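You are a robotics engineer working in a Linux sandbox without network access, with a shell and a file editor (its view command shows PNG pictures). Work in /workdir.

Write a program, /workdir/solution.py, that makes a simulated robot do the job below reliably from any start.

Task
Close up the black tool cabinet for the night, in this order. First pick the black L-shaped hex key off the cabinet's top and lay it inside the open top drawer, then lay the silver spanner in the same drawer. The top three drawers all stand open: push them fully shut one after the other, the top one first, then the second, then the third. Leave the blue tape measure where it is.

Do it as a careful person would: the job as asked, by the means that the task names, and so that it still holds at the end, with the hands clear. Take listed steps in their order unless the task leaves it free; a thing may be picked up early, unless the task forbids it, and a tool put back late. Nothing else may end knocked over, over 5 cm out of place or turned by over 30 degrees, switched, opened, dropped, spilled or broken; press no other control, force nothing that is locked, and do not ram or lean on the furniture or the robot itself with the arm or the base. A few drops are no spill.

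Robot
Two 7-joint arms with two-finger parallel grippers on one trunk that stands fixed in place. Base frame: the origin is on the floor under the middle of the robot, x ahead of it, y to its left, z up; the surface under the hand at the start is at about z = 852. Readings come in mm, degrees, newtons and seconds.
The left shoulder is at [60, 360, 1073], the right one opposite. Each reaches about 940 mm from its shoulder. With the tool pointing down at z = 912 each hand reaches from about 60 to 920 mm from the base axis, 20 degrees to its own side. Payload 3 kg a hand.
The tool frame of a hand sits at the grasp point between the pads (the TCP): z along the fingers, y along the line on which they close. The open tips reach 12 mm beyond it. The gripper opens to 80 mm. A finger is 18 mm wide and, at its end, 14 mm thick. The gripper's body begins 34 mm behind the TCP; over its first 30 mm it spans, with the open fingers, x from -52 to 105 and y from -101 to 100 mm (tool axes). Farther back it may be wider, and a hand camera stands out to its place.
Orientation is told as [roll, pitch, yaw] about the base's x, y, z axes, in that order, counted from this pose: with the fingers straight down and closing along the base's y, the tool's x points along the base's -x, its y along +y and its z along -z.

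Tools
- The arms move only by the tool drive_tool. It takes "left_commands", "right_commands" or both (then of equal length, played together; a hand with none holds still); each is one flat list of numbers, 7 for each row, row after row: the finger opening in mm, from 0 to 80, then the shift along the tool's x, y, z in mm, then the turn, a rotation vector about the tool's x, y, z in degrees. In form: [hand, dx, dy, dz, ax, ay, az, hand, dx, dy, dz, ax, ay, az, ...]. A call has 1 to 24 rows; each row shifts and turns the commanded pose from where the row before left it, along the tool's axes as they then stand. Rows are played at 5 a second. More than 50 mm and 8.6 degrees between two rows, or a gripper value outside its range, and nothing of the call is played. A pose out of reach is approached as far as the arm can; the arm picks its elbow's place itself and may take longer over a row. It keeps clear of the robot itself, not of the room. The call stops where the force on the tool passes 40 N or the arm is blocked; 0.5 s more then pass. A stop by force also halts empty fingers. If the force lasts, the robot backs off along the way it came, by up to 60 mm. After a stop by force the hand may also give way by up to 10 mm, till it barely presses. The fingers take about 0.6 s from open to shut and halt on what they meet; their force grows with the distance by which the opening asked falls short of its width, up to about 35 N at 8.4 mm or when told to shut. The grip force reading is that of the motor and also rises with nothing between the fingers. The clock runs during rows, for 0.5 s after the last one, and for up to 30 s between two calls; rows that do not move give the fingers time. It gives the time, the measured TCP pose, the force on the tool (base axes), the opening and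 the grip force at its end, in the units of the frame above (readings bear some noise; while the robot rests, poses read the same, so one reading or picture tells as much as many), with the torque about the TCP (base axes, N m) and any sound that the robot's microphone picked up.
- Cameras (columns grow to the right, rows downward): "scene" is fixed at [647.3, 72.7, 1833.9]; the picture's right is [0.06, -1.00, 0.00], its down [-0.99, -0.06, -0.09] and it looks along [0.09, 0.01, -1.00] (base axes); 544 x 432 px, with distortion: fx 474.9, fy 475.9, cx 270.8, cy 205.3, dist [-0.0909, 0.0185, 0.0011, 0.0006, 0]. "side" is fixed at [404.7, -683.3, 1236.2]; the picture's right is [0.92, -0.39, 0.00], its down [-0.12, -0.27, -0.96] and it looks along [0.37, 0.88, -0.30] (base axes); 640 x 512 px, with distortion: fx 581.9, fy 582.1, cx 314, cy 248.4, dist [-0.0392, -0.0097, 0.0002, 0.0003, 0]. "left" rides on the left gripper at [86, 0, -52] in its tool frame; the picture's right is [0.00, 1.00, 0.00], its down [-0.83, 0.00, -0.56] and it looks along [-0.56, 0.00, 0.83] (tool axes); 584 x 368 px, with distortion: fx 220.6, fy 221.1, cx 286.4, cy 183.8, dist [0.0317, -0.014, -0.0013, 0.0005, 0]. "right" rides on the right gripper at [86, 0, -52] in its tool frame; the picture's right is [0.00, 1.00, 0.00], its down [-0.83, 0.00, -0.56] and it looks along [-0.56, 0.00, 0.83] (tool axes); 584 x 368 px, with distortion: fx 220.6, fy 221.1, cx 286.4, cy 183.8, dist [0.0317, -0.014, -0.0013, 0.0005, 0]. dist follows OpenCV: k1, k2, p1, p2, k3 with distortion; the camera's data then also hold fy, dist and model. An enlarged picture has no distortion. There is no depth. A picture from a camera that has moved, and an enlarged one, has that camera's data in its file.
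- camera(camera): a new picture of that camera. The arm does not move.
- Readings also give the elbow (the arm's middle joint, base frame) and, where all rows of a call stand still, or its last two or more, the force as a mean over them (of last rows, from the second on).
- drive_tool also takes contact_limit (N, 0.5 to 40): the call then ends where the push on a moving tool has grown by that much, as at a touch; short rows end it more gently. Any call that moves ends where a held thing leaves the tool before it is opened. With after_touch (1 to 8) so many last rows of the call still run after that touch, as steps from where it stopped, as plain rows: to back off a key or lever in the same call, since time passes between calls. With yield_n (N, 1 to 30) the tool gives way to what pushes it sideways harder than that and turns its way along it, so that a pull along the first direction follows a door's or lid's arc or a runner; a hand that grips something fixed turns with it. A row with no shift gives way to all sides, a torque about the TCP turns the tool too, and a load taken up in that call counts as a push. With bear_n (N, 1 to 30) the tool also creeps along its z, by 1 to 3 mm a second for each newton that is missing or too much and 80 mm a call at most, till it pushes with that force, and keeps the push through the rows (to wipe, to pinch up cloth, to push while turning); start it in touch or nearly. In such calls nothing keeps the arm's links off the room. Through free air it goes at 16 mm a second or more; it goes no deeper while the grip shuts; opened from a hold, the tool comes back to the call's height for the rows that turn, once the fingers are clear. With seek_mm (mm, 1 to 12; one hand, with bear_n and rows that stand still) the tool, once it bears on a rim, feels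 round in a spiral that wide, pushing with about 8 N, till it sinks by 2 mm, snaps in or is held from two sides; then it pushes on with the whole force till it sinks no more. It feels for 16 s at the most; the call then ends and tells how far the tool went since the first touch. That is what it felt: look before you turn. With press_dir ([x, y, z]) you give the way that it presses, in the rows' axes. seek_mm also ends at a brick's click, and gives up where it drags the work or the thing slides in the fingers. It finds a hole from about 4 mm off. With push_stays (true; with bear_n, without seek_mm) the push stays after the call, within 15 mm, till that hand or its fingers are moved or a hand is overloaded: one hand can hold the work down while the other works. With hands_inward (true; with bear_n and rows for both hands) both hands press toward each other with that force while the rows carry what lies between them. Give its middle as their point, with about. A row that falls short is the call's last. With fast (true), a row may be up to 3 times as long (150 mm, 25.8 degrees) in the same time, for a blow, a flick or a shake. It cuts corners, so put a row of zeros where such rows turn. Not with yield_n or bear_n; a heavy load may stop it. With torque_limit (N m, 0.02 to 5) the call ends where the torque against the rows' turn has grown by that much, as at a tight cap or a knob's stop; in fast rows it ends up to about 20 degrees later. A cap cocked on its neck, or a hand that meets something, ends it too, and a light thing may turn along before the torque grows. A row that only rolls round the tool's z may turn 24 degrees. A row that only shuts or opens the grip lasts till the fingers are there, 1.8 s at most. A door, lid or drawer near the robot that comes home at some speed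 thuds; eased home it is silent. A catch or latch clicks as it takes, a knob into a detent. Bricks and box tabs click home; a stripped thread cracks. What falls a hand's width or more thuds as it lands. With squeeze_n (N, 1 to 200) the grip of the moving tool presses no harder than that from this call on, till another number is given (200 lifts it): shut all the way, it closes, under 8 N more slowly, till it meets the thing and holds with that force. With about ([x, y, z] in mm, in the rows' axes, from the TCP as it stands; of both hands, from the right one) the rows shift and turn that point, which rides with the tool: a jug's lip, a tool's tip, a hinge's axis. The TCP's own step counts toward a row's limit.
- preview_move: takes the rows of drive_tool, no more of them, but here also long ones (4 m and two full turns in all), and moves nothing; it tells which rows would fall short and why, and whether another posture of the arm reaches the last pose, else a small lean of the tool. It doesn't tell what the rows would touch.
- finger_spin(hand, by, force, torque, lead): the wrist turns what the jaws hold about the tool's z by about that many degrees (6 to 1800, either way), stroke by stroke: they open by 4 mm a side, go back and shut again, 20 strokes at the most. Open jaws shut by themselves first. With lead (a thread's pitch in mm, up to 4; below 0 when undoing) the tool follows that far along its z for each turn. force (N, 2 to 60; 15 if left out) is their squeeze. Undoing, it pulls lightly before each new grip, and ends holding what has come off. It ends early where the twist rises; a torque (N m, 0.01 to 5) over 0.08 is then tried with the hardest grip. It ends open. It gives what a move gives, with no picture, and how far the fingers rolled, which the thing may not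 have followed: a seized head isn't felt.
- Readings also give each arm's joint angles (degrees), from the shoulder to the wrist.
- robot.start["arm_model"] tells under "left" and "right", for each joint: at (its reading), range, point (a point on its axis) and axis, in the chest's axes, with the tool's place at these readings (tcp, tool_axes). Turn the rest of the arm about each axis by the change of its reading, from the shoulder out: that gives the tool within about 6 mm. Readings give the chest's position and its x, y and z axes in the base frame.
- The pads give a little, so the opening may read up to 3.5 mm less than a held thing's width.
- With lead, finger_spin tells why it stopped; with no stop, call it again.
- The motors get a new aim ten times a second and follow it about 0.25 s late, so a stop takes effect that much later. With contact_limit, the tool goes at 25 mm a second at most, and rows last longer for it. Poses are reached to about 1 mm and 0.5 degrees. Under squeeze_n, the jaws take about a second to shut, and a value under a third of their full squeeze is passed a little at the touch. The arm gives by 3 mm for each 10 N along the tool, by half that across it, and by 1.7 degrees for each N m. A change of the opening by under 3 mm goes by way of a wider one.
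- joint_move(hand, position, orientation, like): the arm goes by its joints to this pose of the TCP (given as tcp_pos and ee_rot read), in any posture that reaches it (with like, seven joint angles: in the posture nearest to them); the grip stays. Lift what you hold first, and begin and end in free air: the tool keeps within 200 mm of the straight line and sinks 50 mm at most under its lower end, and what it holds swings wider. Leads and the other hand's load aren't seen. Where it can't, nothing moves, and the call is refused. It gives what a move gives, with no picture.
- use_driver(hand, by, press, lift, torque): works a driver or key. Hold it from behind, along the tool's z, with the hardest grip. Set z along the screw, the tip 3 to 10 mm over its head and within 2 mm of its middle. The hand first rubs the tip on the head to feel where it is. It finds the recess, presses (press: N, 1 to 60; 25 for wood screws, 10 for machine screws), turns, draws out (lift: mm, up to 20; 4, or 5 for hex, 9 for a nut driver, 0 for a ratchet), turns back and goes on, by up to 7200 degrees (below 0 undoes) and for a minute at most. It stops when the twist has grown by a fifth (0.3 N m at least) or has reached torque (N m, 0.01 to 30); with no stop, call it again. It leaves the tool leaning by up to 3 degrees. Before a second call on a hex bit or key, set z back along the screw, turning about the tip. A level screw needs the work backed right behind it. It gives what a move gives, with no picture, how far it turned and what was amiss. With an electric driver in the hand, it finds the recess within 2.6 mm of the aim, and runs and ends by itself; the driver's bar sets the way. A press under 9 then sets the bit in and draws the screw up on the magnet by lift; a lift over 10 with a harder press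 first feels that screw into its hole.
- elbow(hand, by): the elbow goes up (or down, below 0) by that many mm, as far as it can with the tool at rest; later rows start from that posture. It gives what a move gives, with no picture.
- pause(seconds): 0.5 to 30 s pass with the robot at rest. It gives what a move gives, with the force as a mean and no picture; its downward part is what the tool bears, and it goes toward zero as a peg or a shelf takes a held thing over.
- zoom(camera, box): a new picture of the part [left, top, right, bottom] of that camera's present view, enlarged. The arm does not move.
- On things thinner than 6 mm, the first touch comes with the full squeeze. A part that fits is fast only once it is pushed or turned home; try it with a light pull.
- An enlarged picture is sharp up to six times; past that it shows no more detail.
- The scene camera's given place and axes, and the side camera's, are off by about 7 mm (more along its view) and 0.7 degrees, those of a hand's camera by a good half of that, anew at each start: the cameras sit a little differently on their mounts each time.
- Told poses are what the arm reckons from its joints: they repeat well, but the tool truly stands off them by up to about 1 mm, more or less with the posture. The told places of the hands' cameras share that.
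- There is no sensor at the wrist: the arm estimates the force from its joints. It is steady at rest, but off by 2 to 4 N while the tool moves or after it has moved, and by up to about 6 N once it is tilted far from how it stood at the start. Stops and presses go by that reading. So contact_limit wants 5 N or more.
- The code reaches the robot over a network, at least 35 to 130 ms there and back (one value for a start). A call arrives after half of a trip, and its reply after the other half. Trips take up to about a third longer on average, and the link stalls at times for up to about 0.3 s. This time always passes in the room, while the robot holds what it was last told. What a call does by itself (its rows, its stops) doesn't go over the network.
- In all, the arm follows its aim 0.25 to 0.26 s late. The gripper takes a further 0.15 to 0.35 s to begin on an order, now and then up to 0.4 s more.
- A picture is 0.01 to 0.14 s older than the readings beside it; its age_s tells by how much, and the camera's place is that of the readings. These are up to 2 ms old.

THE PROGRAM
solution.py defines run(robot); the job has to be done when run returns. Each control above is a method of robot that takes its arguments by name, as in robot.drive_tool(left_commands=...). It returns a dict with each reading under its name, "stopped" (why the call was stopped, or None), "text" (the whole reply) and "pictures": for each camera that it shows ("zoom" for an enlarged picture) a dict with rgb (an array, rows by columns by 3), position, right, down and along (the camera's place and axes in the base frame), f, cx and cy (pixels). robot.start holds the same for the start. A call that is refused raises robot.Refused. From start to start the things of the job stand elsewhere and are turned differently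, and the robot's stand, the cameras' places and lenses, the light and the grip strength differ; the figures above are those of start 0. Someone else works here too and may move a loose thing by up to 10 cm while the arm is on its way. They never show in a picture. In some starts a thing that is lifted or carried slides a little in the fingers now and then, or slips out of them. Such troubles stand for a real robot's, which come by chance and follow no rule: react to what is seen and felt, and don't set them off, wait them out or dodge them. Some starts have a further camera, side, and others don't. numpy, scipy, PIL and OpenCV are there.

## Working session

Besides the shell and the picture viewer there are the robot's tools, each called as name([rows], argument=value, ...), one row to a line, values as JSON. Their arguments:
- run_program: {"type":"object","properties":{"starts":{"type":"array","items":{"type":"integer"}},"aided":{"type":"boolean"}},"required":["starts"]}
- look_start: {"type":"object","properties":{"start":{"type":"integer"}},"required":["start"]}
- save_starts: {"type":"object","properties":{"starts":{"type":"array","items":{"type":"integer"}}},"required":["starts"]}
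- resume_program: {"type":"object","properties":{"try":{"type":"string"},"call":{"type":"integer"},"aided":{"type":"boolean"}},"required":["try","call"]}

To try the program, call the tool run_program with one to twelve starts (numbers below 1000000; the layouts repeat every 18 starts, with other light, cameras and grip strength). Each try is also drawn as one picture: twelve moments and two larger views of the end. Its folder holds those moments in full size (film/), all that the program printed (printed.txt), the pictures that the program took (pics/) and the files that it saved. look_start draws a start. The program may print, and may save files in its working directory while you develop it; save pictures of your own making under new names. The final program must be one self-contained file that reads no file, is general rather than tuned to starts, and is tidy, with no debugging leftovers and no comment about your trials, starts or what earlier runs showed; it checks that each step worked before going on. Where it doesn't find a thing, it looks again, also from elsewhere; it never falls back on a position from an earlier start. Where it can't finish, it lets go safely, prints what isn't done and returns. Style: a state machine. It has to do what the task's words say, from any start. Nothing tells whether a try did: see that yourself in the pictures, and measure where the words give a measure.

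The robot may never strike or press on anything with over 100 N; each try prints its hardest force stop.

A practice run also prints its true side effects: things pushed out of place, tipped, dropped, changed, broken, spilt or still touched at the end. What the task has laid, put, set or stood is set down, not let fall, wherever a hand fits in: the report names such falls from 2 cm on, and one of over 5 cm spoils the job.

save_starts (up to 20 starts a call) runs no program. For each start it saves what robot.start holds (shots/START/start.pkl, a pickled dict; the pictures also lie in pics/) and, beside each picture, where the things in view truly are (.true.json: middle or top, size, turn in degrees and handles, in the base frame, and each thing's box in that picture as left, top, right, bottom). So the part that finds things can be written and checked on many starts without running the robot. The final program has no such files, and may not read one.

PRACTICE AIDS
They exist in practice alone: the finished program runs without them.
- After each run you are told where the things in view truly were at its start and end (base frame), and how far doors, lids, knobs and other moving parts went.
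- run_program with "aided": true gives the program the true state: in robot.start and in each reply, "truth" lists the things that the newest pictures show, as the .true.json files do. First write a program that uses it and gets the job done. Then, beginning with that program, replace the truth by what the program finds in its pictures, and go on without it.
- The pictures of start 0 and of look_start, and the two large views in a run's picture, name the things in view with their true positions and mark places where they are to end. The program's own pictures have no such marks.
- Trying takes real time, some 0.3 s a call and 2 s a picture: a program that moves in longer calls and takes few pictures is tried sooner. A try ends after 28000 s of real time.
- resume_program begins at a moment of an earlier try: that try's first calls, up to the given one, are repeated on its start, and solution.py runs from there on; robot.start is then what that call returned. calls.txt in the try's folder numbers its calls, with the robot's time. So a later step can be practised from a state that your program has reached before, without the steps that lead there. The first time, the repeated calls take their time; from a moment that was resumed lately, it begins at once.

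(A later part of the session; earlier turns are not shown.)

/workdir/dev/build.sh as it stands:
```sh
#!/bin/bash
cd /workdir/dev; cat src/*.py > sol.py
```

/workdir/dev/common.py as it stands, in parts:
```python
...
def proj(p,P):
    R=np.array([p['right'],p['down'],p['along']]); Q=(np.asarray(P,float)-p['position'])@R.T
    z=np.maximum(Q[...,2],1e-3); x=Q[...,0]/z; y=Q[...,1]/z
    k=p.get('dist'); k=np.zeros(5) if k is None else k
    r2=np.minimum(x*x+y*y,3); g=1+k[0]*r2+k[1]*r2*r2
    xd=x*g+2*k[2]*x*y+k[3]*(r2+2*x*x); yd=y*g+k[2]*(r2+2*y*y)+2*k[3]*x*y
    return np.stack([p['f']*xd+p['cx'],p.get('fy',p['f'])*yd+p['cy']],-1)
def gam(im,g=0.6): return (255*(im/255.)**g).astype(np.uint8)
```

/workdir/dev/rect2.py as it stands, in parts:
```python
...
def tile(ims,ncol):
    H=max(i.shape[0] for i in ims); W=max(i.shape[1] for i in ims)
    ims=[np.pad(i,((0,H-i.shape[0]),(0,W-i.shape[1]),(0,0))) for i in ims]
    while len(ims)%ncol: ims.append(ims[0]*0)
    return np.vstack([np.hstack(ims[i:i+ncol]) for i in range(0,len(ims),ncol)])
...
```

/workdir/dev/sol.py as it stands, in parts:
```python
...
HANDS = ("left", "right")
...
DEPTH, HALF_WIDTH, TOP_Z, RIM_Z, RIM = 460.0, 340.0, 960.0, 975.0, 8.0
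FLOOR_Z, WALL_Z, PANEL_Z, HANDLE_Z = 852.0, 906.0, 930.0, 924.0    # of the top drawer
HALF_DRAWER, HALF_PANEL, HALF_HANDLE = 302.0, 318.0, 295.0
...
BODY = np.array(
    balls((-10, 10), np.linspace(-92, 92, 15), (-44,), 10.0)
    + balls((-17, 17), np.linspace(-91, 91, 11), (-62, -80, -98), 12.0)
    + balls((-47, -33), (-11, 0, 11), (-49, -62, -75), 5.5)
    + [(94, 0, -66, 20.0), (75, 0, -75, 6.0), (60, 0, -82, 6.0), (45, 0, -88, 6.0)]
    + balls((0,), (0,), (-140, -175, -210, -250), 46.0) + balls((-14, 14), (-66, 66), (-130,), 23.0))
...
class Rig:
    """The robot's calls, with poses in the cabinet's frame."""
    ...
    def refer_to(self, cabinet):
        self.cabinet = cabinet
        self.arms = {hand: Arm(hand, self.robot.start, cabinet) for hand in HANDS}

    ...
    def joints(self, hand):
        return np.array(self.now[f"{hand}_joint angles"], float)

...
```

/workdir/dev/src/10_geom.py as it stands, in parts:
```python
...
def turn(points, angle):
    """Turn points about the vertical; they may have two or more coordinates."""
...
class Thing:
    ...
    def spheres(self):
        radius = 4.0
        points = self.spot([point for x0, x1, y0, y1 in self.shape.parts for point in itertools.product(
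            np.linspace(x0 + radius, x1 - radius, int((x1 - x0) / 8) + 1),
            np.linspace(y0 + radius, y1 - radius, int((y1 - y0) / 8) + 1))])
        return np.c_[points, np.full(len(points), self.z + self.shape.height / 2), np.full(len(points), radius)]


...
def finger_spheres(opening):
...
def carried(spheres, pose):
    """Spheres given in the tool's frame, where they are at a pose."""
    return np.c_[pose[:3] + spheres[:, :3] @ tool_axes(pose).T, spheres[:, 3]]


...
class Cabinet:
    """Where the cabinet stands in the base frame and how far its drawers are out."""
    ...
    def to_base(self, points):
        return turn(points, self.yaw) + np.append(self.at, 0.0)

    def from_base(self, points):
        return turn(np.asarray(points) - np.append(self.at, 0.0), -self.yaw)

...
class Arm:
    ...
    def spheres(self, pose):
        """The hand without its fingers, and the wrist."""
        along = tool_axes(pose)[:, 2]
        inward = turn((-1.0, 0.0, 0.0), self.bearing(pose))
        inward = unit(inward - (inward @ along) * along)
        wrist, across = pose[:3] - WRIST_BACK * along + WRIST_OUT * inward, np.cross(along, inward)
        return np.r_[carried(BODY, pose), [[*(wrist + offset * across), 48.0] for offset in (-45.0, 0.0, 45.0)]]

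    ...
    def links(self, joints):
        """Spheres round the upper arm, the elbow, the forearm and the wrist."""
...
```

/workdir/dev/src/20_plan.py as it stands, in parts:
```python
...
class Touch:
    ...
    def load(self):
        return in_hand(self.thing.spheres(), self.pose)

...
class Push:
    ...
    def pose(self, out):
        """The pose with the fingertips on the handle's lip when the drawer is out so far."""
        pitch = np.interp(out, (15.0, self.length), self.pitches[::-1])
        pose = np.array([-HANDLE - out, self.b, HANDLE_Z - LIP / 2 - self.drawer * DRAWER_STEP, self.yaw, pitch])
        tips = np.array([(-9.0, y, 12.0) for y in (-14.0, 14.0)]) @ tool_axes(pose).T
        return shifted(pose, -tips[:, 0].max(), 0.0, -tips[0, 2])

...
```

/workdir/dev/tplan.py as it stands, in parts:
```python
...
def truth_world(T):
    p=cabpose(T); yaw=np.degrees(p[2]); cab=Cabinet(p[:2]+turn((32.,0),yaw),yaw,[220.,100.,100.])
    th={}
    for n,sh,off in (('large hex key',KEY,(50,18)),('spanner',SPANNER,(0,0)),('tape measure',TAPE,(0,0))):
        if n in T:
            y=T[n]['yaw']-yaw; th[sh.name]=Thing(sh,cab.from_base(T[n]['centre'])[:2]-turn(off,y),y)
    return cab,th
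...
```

View /workdir/dev/m1.png

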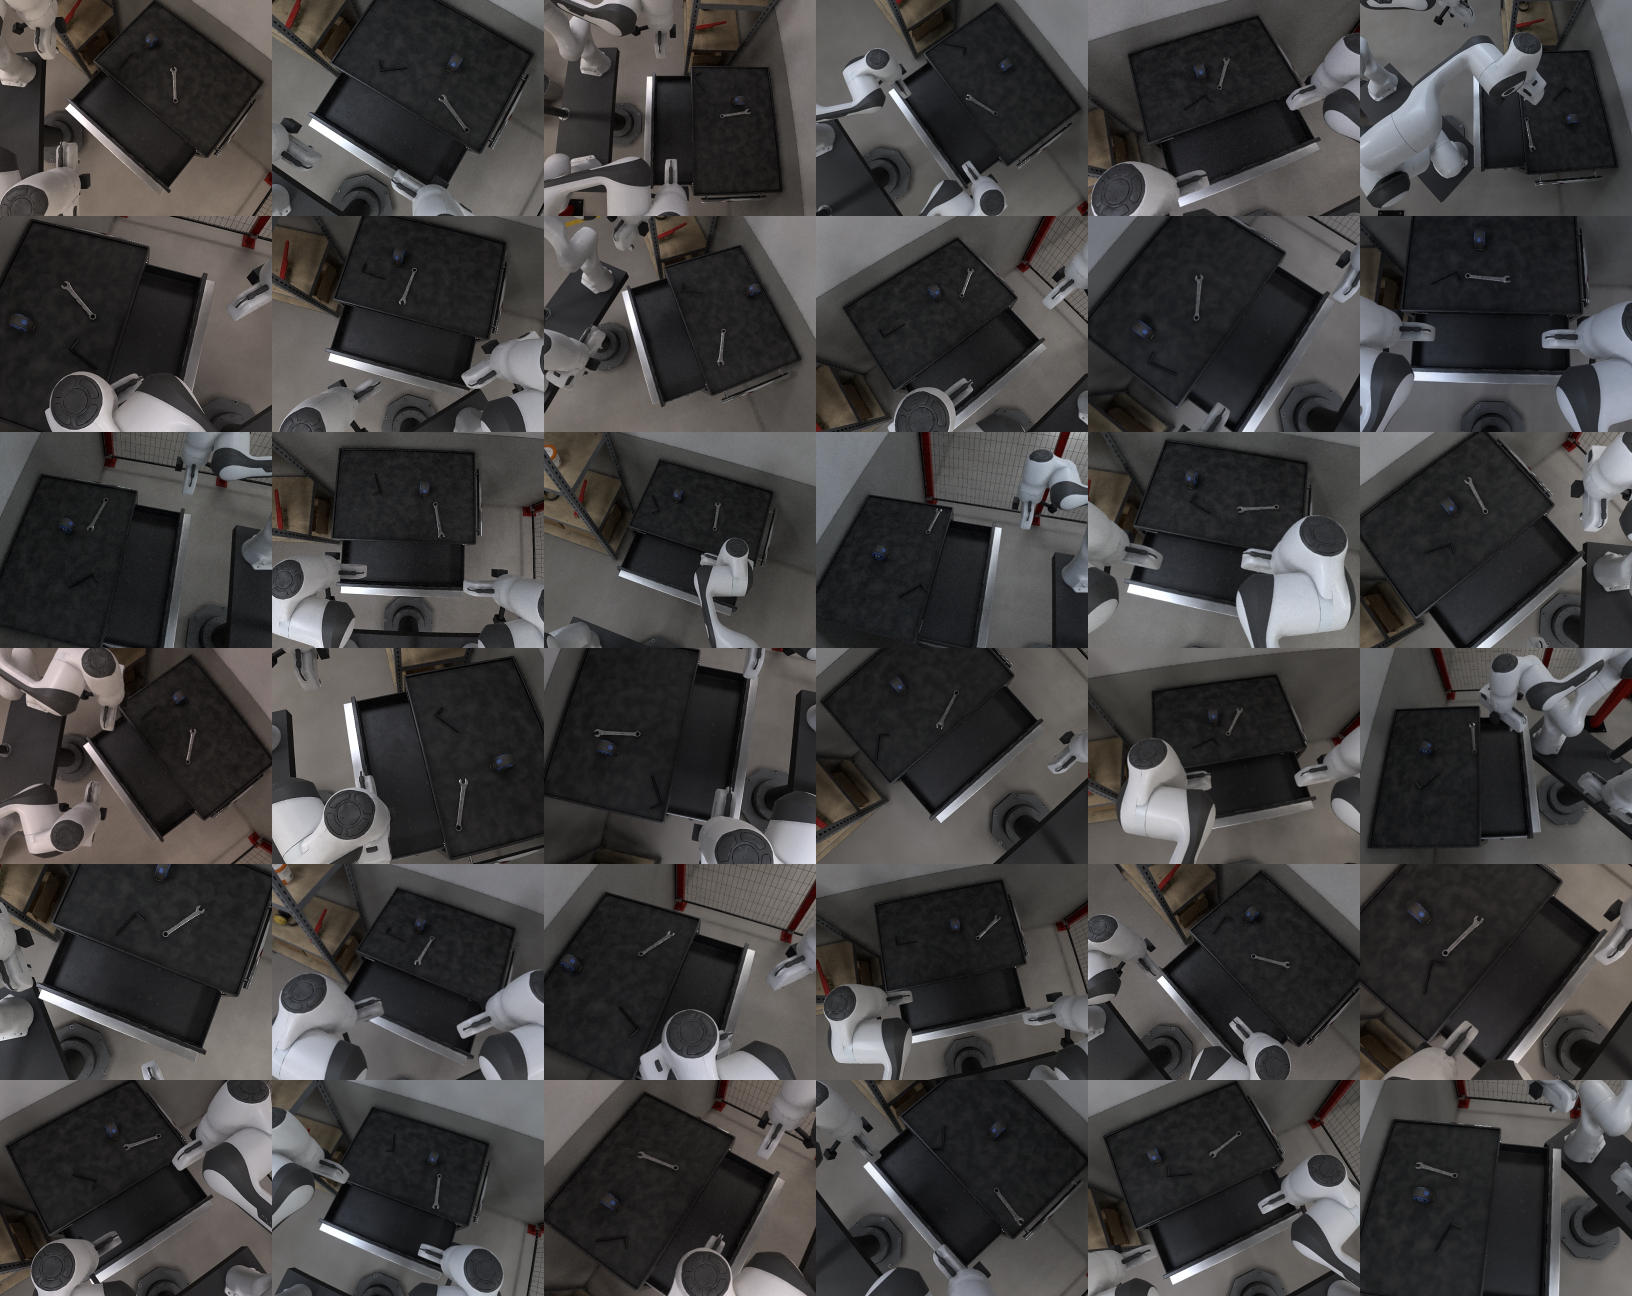

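```bash
cd /workdir/dev; python3 - <<'E'
import sys; sys.path.insert(0,'/workdir/dev')
from rect2 import *
ims=[]
for s in (0,4,5,13,14,18,22,23,31,32,40,41):
    d,T=load(s); t=T['tape measure']
    for c in ('scene','left','right','side'):
        p=d['pictures'][c]; u=proj(p,np.array(t['centre'])); dist=np.linalg.norm(np.array(t['centre'])-p['position']); r=p['f']*60/dist*(1.5 if c in('left','right') else 1)
        M=np.array([[r/110,0,u[0]-r],[0,r/110,u[1]-r]]); ims.append(gam(cv2.warpAffine(p['rgb'],M,(220,220),flags=cv2.INTER_CUBIC|cv2.WARP_INVERSE_MAP))[:,:,::-1])
cv2.imwrite('/workdir/dev/m1.png',tile(ims,8))
E
```

```text
Traceback (most recent call last):
  File "<stdin>", line 5, in <module>
KeyError: 'tape measure'
```

View /workdir/dev/m1.png

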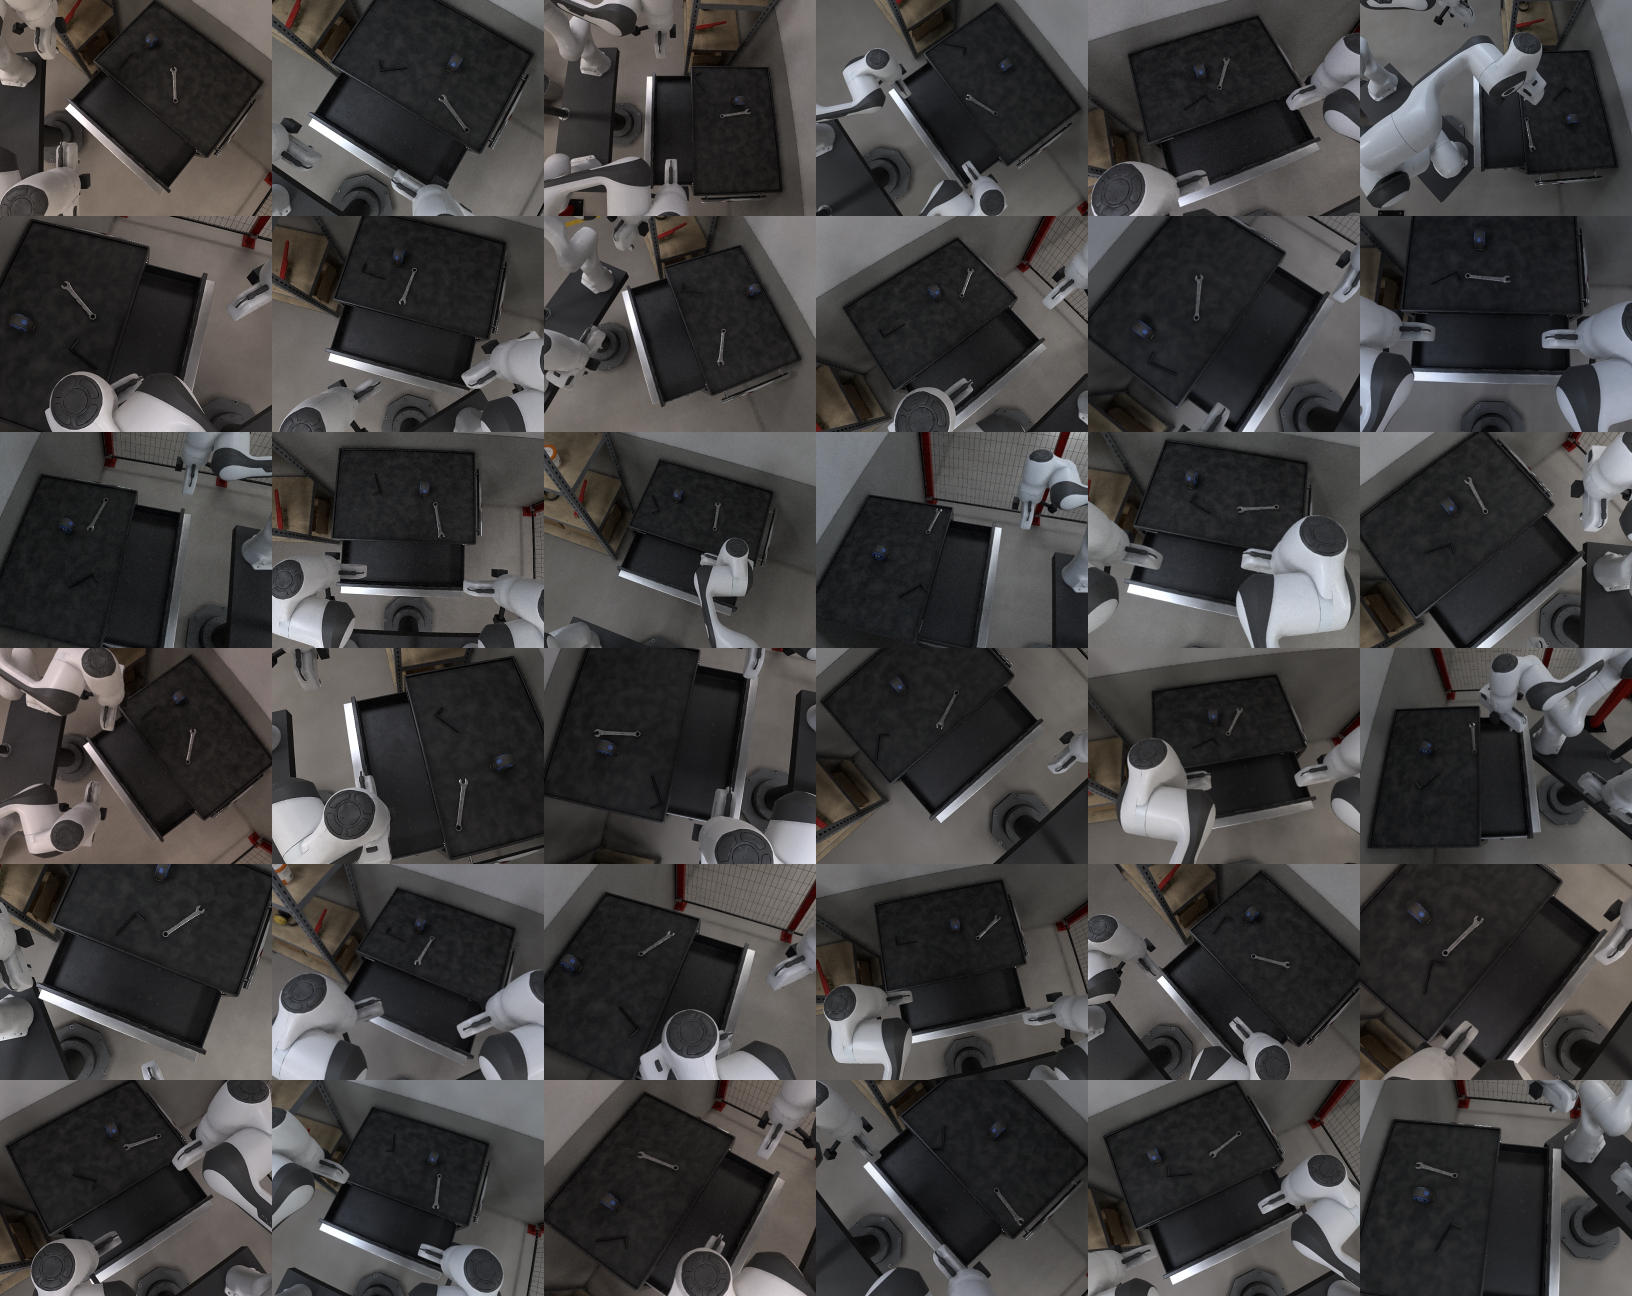

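```bash
cd /workdir/dev; rm m1.png; python3 - <<'E'
import sys; sys.path.insert(0,'/workdir/dev')
from rect2 import *
S=[s for s in range(58) if 'tape measure' in load(s)[1]]; print(S,[s%18 for s in S])
ims=[]
for s in S[:8]:
    d,T=load(s); t=T['tape measure']
    for c in ('scene','left','right','side'):
        p=d['pictures'][c]; u=proj(p,np.array(t['centre'])); dist=np.linalg.norm(np.array(t['centre'])-p['position']); r=p['f']*60/dist*(1.5 if c in('left','right') else 1)
        M=np.array([[r/90,0,u[0]-r],[0,r/90,u[1]-r]]); ims.append(gam(cv2.warpAffine(p['rgb'],M,(180,180),flags=cv2.INTER_CUBIC|cv2.WARP_INVERSE_MAP))[:,:,::-1])
cv2.imwrite('/workdir/dev/m1.png',tile(ims,8))
E
```

```text
[0, 4, 5, 13, 14, 18, 23, 24, 28, 36, 40, 41, 48, 50, 52, 54, 56] [0, 4, 5, 13, 14, 0, 5, 6, 10, 0, 4, 5, 12, 14, 16, 0, 2]
```

View /workdir/dev/m1.png

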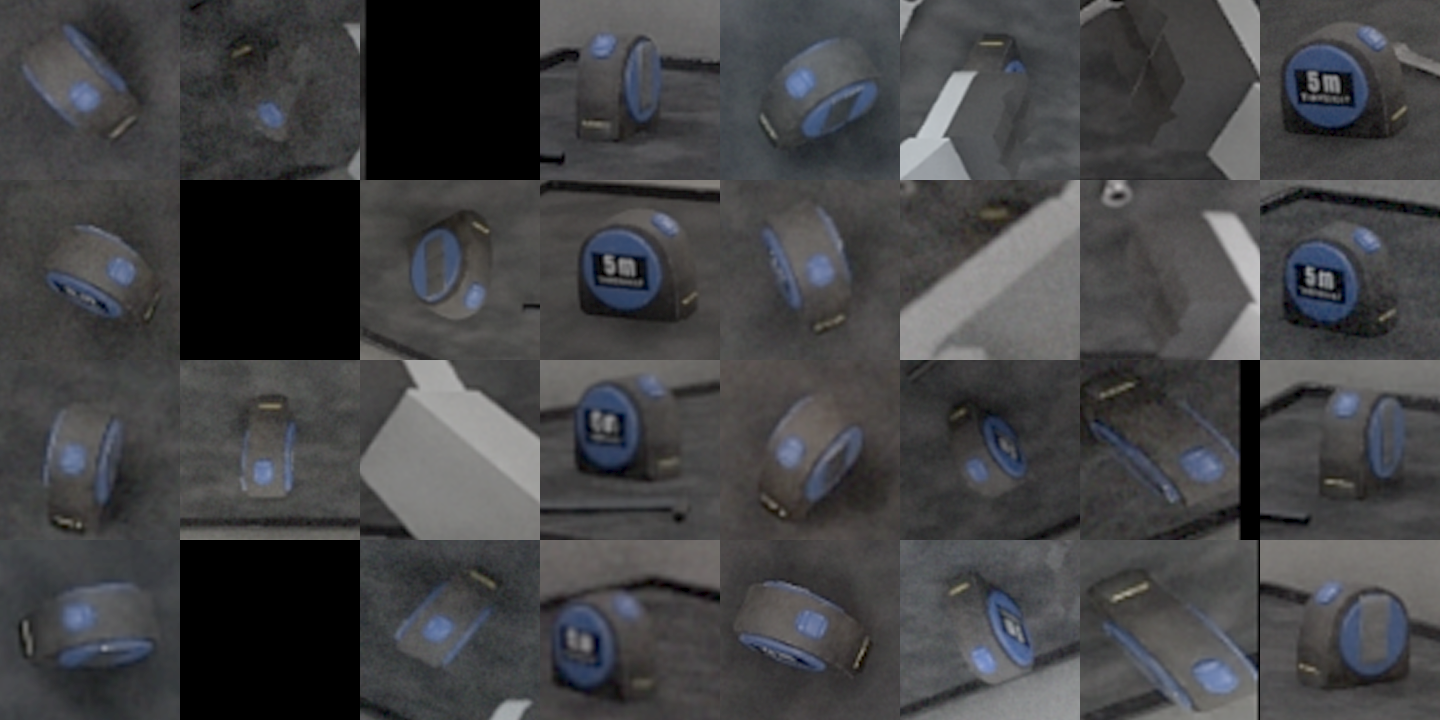

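```bash
cd /workdir/dev; cat > src/30_view.py <<'E'
# ---------------------------------------------------------------- pictures

class View:
    """One picture with its camera's data. The mount is that camera's error: a shift and a turn in its own axes."""

    def __init__(self, camera, picture, mount):
        self.camera, self.mount = camera, mount
        self.rgb = np.asarray(picture["rgb"], np.float32)
        self.grey = self.rgb.mean(axis=2)
        self.free = np.pad(np.ones(np.subtract(self.grey.shape, 4), np.float32), 2)
        self.position = np.array(picture["position"], float)
        self.axes = np.array([picture[name] for name in ("right", "down", "along")], float)
        self.focal = np.array([picture["f"], picture.get("fy", picture["f"])])
        self.centre = np.array([picture["cx"], picture["cy"]])
        self.lens = np.zeros(5) if picture.get("dist") is None else np.array(picture["dist"], float)
        self.fingers = np.empty((0, 2, 3))

    def project(self, points, mount=None):
        """The pixels of points in the base frame; far off the picture for those that the lens can't see."""
        mount = self.mount if mount is None else mount
        local = ((points - self.position) @ self.axes.T - mount[:3]) @ Rotation.from_rotvec(mount[3:], degrees=True).as_matrix()
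        x, y = (local[..., i] / np.maximum(local[..., 2], 1e-3) for i in (0, 1))
        k1, k2, p1, p2, _ = self.lens
        r2 = np.minimum(x * x + y * y, 3.0)
        x, y = np.clip(x, -9.0, 9.0), np.clip(y, -9.0, 9.0)
        radial = 1.0 + k1 * r2 + k2 * r2 * r2 + 2.0 * (p1 * y + p2 * x) * (r2 < 3.0)
        return self.centre + self.focal * np.stack([x * radial + p2 * r2, y * radial + p1 * r2], axis=-1)

    def outline(self, points, margin):
        """A mask of the hull of some points, widened by a few pixels."""
        mask = np.zeros_like(self.free)
        points = points[(points - self.position) @ self.axes[2] > 10.0]
        if len(points):
            hull = cv2.convexHull(np.round(self.project(points)).astype(np.int32))
            cv2.fillConvexPoly(mask, hull, 1.0)
            cv2.polylines(mask, [hull], True, 1.0, 2 * margin + 1)
        return mask

    def hide(self, spheres):
        """Mask out parts of the robot."""
        depths = (spheres[:, :3] - self.position) @ self.axes[2]
        for pixel, depth, radius in zip(self.project(spheres[:, :3]), depths, spheres[:, 3]):
            if depth > radius:
                slant = np.hypot(1.0, np.linalg.norm((pixel - self.centre) / self.focal))
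                cv2.circle(self.free, np.round(pixel).astype(int).tolist(), int(self.focal[0] * min(slant, 2.0) * (radius + 12.0) / depth), 0.0, -1)


def sample(image, pixels):
    pixels = np.asarray(pixels, np.float32)
    return cv2.remap(image, pixels.reshape(len(pixels), -1, 2), None, cv2.INTER_LINEAR).reshape(pixels.shape[:-1] + image.shape[2:])


class Chart:
    """A square of a level plane, cut into cells; its rows are counted along the first axis."""

    def __init__(self, middle, reach, cell):
        self.middle, self.cell, self.half = np.asarray(middle, float), cell, int(reach / cell)
        steps = np.arange(-self.half, self.half + 1) * cell
        self.places = self.middle + np.stack(np.meshgrid(steps, steps, indexing="ij"), axis=-1)

    def points(self, z):
        return np.dstack([self.places, np.full(self.places.shape[:2], z)])

    def slopes(self, layer, known, blur, most):
        """A layer's gradient per mm, cut off at a given size, and zero where the layer isn't known."""
        known = (known > 0.99).astype(np.float32)
        smooth = cv2.GaussianBlur(layer * known, (0, 0), blur) / (cv2.GaussianBlur(known, (0, 0), blur) + 1e-6)
        slopes = np.dstack(np.gradient(smooth, self.cell)) * cv2.erode(known, np.ones((3, 3)))[..., None]
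        return (slopes * most / np.maximum(np.linalg.norm(slopes, axis=2, keepdims=True), most)).astype(np.float32)

    def turned(self, layer, yaw):
        """The layer with its rows counted along another direction."""
        return cv2.warpAffine(layer, cv2.getRotationMatrix2D((self.half, self.half), -yaw, 1.0), layer.shape[:2])

    def turned_slopes(self, slopes, yaw):
        along, across = cv2.split(self.turned(slopes, yaw))
        c, s = float(np.cos(np.radians(yaw))), float(np.sin(np.radians(yaw)))
        return c * along + s * across, c * across - s * along

    def mean(self, layer, x0, x1, y0, y1):
        """For each cell, the layer's mean over a rectangle placed from that cell."""
        size = [2 * round(abs(high - low) / self.cell / 2) + 1 for low, high in ((y0, y1), (x0, x1))]
        return self.offset(cv2.blur(layer, size, borderType=cv2.BORDER_CONSTANT), (x0 + x1) / 2, (y0 + y1) / 2)

    def offset(self, layer, x, y):
        """For each cell, the layer's value so far from it."""
        return cv2.warpAffine(layer, np.array([[1.0, 0.0, -y / self.cell], [0.0, 1.0, -x / self.cell]]), layer.shape)

    def peak(self, layer, yaw):
        """The highest value of a turned layer, and its place."""
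        index = np.unravel_index(layer.argmax(), layer.shape)
        return float(layer[index]), self.middle + turn((np.array(index) - self.half) * self.cell, yaw)


def search_cabinet(view):
    """The cabinet's rough place in a picture from above: a dark top with a drawer before it. Gives (score, cabinet)."""
    chart, light = Chart((600.0, 0.0), 1150.0, 6.0), np.log(cv2.GaussianBlur(view.grey, (0, 0), 1.0) + 8.0)
    top, low = (view.project(chart.points(z)) for z in (RIM_Z, HANDLE_Z - 5.0))
    top_slopes, low_slopes = (chart.slopes(sample(light, pixels), sample(view.free, pixels), 0.9, 0.025) / 0.025 for pixels in (top, low))
    darkest = np.percentile(light[view.free > 0.5], 20)
    dark = ((1.0 - np.clip((sample(light, top) - darkest - 0.25) / 0.12, 0.0, 4.0)) * sample(view.free, top)).astype(np.float32)
    best = (-np.inf, None)
    for yaw in np.arange(-90.0, 91.0, 1.5):
        (along, across), (low_along, low_across) = (chart.turned_slopes(slopes, yaw) for slopes in (top_slopes, low_slopes))
        handle = chart.mean(-low_along, 0.0, 0.0, -HALF_HANDLE, HALF_HANDLE)
        score = (chart.mean(along, DEPTH, DEPTH, -HALF_WIDTH, HALF_WIDTH)
                 + cv2.dilate(handle, np.ones((75, 1)), anchor=(0, 74))
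                 + 2.0 * chart.mean(chart.turned(dark, yaw), 10.0, DEPTH - 10.0, 10.0 - HALF_WIDTH, HALF_WIDTH - 10.0))
        for side in (-1, 1):
            score += side * (0.8 * chart.mean(across, 0.0, DEPTH, side * HALF_WIDTH, side * HALF_WIDTH)
                             + 0.3 * chart.mean(low_across, -100.0, 0.0, side * HALF_DRAWER, side * HALF_DRAWER))
        for side in (-1, 1):
            score -= 0.2 * chart.mean(along, 0.0, 0.0, side * (HALF_WIDTH - 25.0), side * HALF_WIDTH)
        value, at = chart.peak(score, yaw)
        if value > best[0]:
            best = value, Cabinet(at, yaw)
    return best


E
./build.sh; cat > tsee.py <<'E'
from tplan import *
def start_view(d,cam,mount=None):
    v=View(cam,d['pictures'][cam],np.zeros(6) if mount is None else mount)
    base=Cabinet(np.zeros(2),0.); class_=type('R',(),dict(start=d)); rig=Rig(class_); rig.refer_to(base)
    for h in HANDS:
        if h!=cam:
            p=rig.pose(h); v.hide(np.r_[rig.arms[h].links(rig.joints(h)),carried(np.r_[BODY,finger_spheres(80)],p)])
    return v
if __name__=='__main__':
    for s in range(int(sys.argv[1]),58,2):
        d,T=load(s); cab,th=truth_world(T); t0=time.time(); v=start_view(d,'scene'); sc,c=search_cabinet(v)
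        print(s,f'{sc:.2f}',cab.from_base([*c.at,0])[:2].round(),round(c.yaw-cab.yaw,1),f'{time.time()-t0:.1f}s')
E
python3 tsee.py 0 > /tmp/a.txt & python3 tsee.py 1 > /tmp/b.txt; wait; paste /tmp/a.txt /tmp/b.txt
```

```text
0 4.04 [12. -2.] 0.0 1.7s	1 4.11 [-8. 13.] -1.5 1.7s
2 5.00 [-8. -2.] 0.0 1.7s	3 5.97 [  6. -12.] 0.0 1.6s
4 3.50 [ 4. -6.] 0.0 1.7s	5 4.61 [-3.  9.] -1.5 1.6s
6 5.53 [-4. -3.] -1.5 1.7s	7 4.89 [  2. -10.] 0.0 1.5s
8 5.30 [2. 2.] 0.0 1.8s	9 5.87 [4. 0.] 0.0 1.7s
10 5.45 [-4. 20.] 0.0 1.8s	11 3.62 [4. 0.] 0.0 1.8s
12 4.01 [-8.  4.] 0.0 1.6s	13 5.06 [10. -2.] 0.0 1.7s
14 4.06 [-14.   0.] 0.0 1.5s	15 4.03 [14.  0.] 0.0 1.7s
16 5.16 [-4.  6.] 0.0 1.6s	17 4.85 [2. 2.] 0.0 1.6s
18 5.26 [0. 4.] 0.0 1.5s	19 4.41 [-11.   1.] 1.5 1.7s
20 4.79 [-14.  28.] 0.0 1.5s	21 5.62 [6. 6.] 0.0 1.7s
22 5.04 [ 4. -6.] 0.0 1.6s	23 4.26 [ 2. -2.] 0.0 1.7s
24 3.52 [8. 4.] 0.0 1.6s	25 4.82 [14.  8.] 0.0 1.6s
26 5.38 [2. 2.] 0.0 1.6s	27 5.35 [16.  0.] 0.0 1.6s
28 4.80 [-5. -1.] -1.5 1.7s	29 3.37 [-44.   6.] 0.0 1.7s
30 5.21 [16. -8.] 0.0 1.5s	31 5.09 [ -1. -16.] -1.5 1.5s
32 4.92 [-8.  0.] 0.0 1.5s	33 4.81 [-6. 15.] 1.5 1.6s
34 3.90 [-10.   0.] 0.0 1.5s	35 5.19 [3. 2.] -1.5 1.5s
36 5.12 [-1.  6.] -1.5 1.5s	37 4.55 [ 8. -8.] 0.0 1.5s
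38 4.18 [-14.  16.] 0.0 1.6s	39 4.90 [12. -6.] 0.0 1.6s
40 4.47 [4. 4.] -1.5 1.6s	41 5.62 [-4. -8.] 0.0 1.7s
42 3.70 [ 8. -9.] -1.5 1.8s	43 4.24 [-16.   2.] 0.0 1.8s
44 4.49 [20. -4.] 0.0 1.7s	45 5.13 [-2.  6.] 0.0 1.8s
46 4.76 [ 14. -10.] 0.0 1.7s	47 3.32 [ 4. -6.] 0.0 1.6s
48 4.41 [16. -2.] 0.0 1.7s	49 5.18 [-8. -2.] 0.0 1.7s
50 5.52 [-2. -6.] 0.0 1.7s	51 4.39 [14. -6.] 0.0 1.7s
52 5.37 [-4.  0.] 0.0 1.6s	53 4.55 [  2. -16.] 0.0 1.7s
54 4.89 [12. -2.] 0.0 1.7s	55 4.96 [10. 12.] -1.5 1.6s
56 3.87 [ 16. -20.] 0.0 1.6s	57 5.36 [6. 0.] 0.0 1.5s
```

```bash
cd /workdir/dev; python3 - <<'E'
s=open('src/30_view.py').read()
s=s.replace('''        for side in (-1, 1):
            score -= 0.2 * chart.mean(along, 0.0, 0.0, side * (HALF_WIDTH - 25.0), side * HALF_WIDTH)
''','''            score -= 0.2 * chart.mean(along, 0.0, 0.0, side * (HALF_WIDTH - 25.0), side * HALF_WIDTH)
''').replace('''                 + cv2.dilate(handle''','''                 + 0.5 * chart.mean(along, RIM, RIM, -HALF_DRAWER, HALF_DRAWER)
                 + cv2.dilate(handle''')
open('src/30_view.py','w').write(s)
E
./build.sh; cat > tprof.py <<'E'
from tsee import *
from rect2 import tile
def pieces(p,q,L=40):
    p,q=np.array(p,float),np.array(q,float); n=max(1,int(np.linalg.norm(q-p)/L)); t=np.linspace(0,1,n+1)[:,None]; P=p+t*(q-p); return np.stack([P[:-1],P[1:]],1)
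def profiles(v,pcs,R,step=.5):
    pts=pcs[:,:1]+np.linspace(.05,.95,10)[:,None]*(pcs[:,1:]-pcs[:,:1]); px=v.project(pts); d=px[:,-1]-px[:,0]; L=np.linalg.norm(d,axis=1)+1e-9; n=np.c_[-d[:,1],d[:,0]]/L[:,None]
    off=np.arange(-R,R+.01,step); G=px[:,:,None]+off[:,None]*n[:,None,None]
    return off,sample(v.grey,G).mean(1),(sample(v.free,G).min(axis=(1,2))>.99)&(L>4),px.mean(1),n,pts
def sil(c,out):
    E=[pieces((460,-330,975),(460,330,975))]
    if c[1]>-325: E.append(pieces((10,-340,975),(450,-340,975)))
    if c[1]<325: E.append(pieces((450,340,975),(10,340,975)))
    if c[1]<290: E.append(pieces((-60,302,906),(25-out,302,906)))
    if c[1]>-290: E.append(pieces((25-out,-302,906),(-60,-302,906)))
    z=930 if c[0]>-out else 924
    E.append(pieces((-out,290,z),(-out,-290,z)))
    return np.concatenate(E)
def calib(v,cab):
    sig=np.array([4,4,4,.4,.4,.4]) if v.camera!='scene' else np.array([7,7,10,.7,.7,.7])
    pcs=cab.to_base(sil(cab.from_base(v.position),220.))
    for R in ((14,8,4,3) if v.camera=='scene' else (8,5,3,3)):
        off,pr,ok,mid,n,pts=profiles(v,pcs,R); g=np.gradient(cv2.GaussianBlur(pr,(7,1),1.2),axis=1); k=g[:,1:-1].argmax(1)+1; i=np.arange(len(k))
        y0,y1,y2=g[i,k-1],g[i,k],g[i,k+1]; o=off[k]+.5*np.clip(.5*(y0-y2)/np.minimum(y0-2*y1+y2,-1e-6),-1,1); ok&=y1>1
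        tg=mid+o[:,None]*n
        def res(m): return (((v.project(pts,m).mean(1)-tg)*n).sum(1))[ok]
        def f(m): e=res(m); s=R/6; return np.r_[np.sign(e)*s*np.sqrt(np.log1p((e/s)**2))/.7,m/sig]
        v.mount[:]=least_squares(f,v.mount).x
    e=res(v.mount); return ok.sum(),np.median(np.abs(e)) if len(e) else 9
def fmask(v):
    H,W=v.free.shape
    for sgn in (-1,1): cv2.fillPoly(v.free,[np.array([(286+sgn*x,y) for x,y in ((72,245),(145,245),(270,360),(270,368),(125,368),(72,315))],np.int32)],0.)
if __name__=='__main__':
    out={}
    for s in range(58):
        d,T=load(s); cab,th=truth_world(T)
        for cam in ('scene','left','right'):
            v=start_view(d,cam)
            if cam!='scene': fmask(v)
            n,e=calib(v,cab); out[s,cam]=(v.mount.copy(),n,e)
    pickle.dump(out,open('mounts.pkl','wb'))
    for cam in ('scene','left','right'):
        M=np.array([m for (s,c),(m,n,e) in out.items() if c==cam and n>25]); print(cam,len(M),M.mean(0).round(2),M.std(0).round(2),np.median([e for (s,c),(m,n,e) in out.items() if c==cam and n>25]))
E
python3 tprof.py
```

```text
scene 56 [ 0.54  1.64 -7.27  0.12 -0.09  0.04] [3.94 2.89 8.68 0.42 0.4  0.45] 0.12287118559142332
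left 29 [ 0.65  0.64 -4.23 -0.37 -0.03 -0.04] [2.26 2.17 5.68 0.27 0.26 0.24] 0.10149867581057939
right 46 [ 0.72  0.4  -4.35 -0.37  0.11  0.07] [2.83 2.92 3.17 0.24 0.28 0.23] 0.17897402521672873
```

```bash
cd /workdir/dev; cat > tdims.py <<'E'
from tprof import *
names=['back_a','left_b','right_b','rim_z','wall_b','wall_z','handle_a','handle_z','px_bias']
def sil2(c,out,g):
    E=[pieces((460,-330,975),(460,330,975))+(g[0],0,g[3])]
    if c[1]>-325: E.append(pieces((10,-340,975),(450,-340,975))+(0,-g[2],g[3]))
    if c[1]<325: E.append(pieces((450,340,975),(10,340,975))+(0,g[1],g[3]))
    if c[1]<290: E.append(pieces((-60,302,906),(25-out,302,906))+(0,g[4],g[5]))
    if c[1]>-290: E.append(pieces((25-out,-302,906),(-60,-302,906))+(0,-g[4],g[5]))
    z=930 if c[0]>-out else 924
    E.append(pieces((-out,290,z),(-out,-290,z))+(g[6],0,g[7]))
    return np.concatenate(E)
M=pickle.load(open('mounts.pkl','rb')); data=[]
for (s,cam),(m,n,e) in M.items():
    if n<20: continue
    d,T=load(s); cab,th=truth_world(T); v=start_view(d,cam,m.copy())
    if cam!='scene': fmask(v)
    c=cab.from_base(v.position); pcs=cab.to_base(sil2(c,220.,np.zeros(9)))
    off,pr,ok,mid,n,pts=profiles(v,pcs,4); g=np.gradient(cv2.GaussianBlur(pr,(7,1),1.2),axis=1); k=g[:,1:-1].argmax(1)+1; i=np.arange(len(k))
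    y0,y1,y2=g[i,k-1],g[i,k],g[i,k+1]; o=off[k]+.5*np.clip(.5*(y0-y2)/np.minimum(y0-2*y1+y2,-1e-6),-1,1); ok&=(y1>1)&(abs(o)<3)
    tg=mid+o[:,None]*n
    def res(x):
        pcs=cab.to_base(sil2(c,220.,x[6:])); pts=pcs[:,:1]+np.linspace(.05,.95,10)[:,None]*(pcs[:,1:]-pcs[:,:1])
        return (((v.project(pts,x[:6]).mean(1)-tg)*n).sum(1)+x[-1])[ok]
    x0=np.r_[m,np.zeros(9)]; r=res(x0); J=np.array([(res(x0+.01*e)-r)/.01 for e in np.eye(15)]).T
    data.append((cam,r-J[:,:6]@m,J))
g=np.zeros(9); ms=[np.zeros(6) for _ in data]; W=[np.ones(len(r)) for _,r,_ in data]
for it in range(12):
    H=np.eye(9)/10**2; b=np.zeros(9); keep=[]
    for (cam,r,J),w in zip(data,W):
        sig=np.array([2.3,2.3,3,.25,.25,.25]) if cam!='scene' else np.array([4,4,8,.42,.42,.42])
        Jw=J*w[:,None]/.4**2; A=Jw[:,:6].T@J[:,:6]+np.diag(sig**-2.); B=Jw[:,:6].T@J[:,6:]; Ai=np.linalg.inv(A)
        H+=Jw[:,6:].T@J[:,6:]-B.T@Ai@B; b+=Jw[:,6:].T@r-B.T@Ai@(Jw[:,:6].T@r); keep.append((Ai,B,Jw[:,:6].T@r))
    g=-np.linalg.solve(H,b)
    for i,((cam,r,J),(Ai,B,c)) in enumerate(zip(data,keep)):
        ms[i]=-Ai@(c+B@g); e=r+J@np.r_[ms[i],g]; W[i]=1/(1+(e/.5)**2)
print({n:(round(x,2),round(s,2)) for n,x,s in zip(names,g,np.sqrt(np.diag(np.linalg.inv(H))))})
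for cam in ('scene','left','right'):
    X=np.array([m for m,(c,_,_) in zip(ms,data) if c==cam]); print(cam,X.mean(0).round(2),X.std(0).round(2))
E
python3 tdims.py; python3 - <<'E'
import sys; sys.path.insert(0,'/workdir/dev')
from rect2 import *
P=pickle.load(open('/workdir/runs/003_start0/pics.pkl','rb'))
ims=[cv2.resize(gam(P[i]['pic']['rgb'],.5)[y:y+110,x:x+170,::-1],None,fx=4,fy=4,interpolation=cv2.INTER_CUBIC) for i,x,y in((6,400,0),(9,400,250),(16,0,220),(3,130,40))]
cv2.imwrite('/workdir/dev/m1.png',tile(ims,2))
E
```

```text
{'back_a': (np.float64(-1.02), np.float64(0.8)), 'left_b': (np.float64(0.19), np.float64(0.41)), 'right_b': (np.float64(0.06), np.float64(0.41)), 'rim_z': (np.float64(-6.44), np.float64(0.5)), 'wall_b': (np.float64(1.44), np.float64(0.36)), 'wall_z': (np.float64(2.8), np.float64(0.6)), 'handle_a': (np.float64(-0.41), np.float64(0.36)), 'handle_z': (np.float64(-0.71), np.float64(0.83)), 'px_bias': (np.float64(-0.44), np.float64(0.13))}
scene [ 0.25  1.27  0.37 -0.03 -0.07  0.03] [3.42 3.19 8.67 0.42 0.42 0.46]
left [ 0.27  0.02  0.84 -0.02  0.01 -0.01] [2.04 1.92 5.34 0.26 0.25 0.25]
right [ 0.31  0.39 -0.41  0.    0.11  0.04] [2.42 2.23 3.77 0.22 0.25 0.23]
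```

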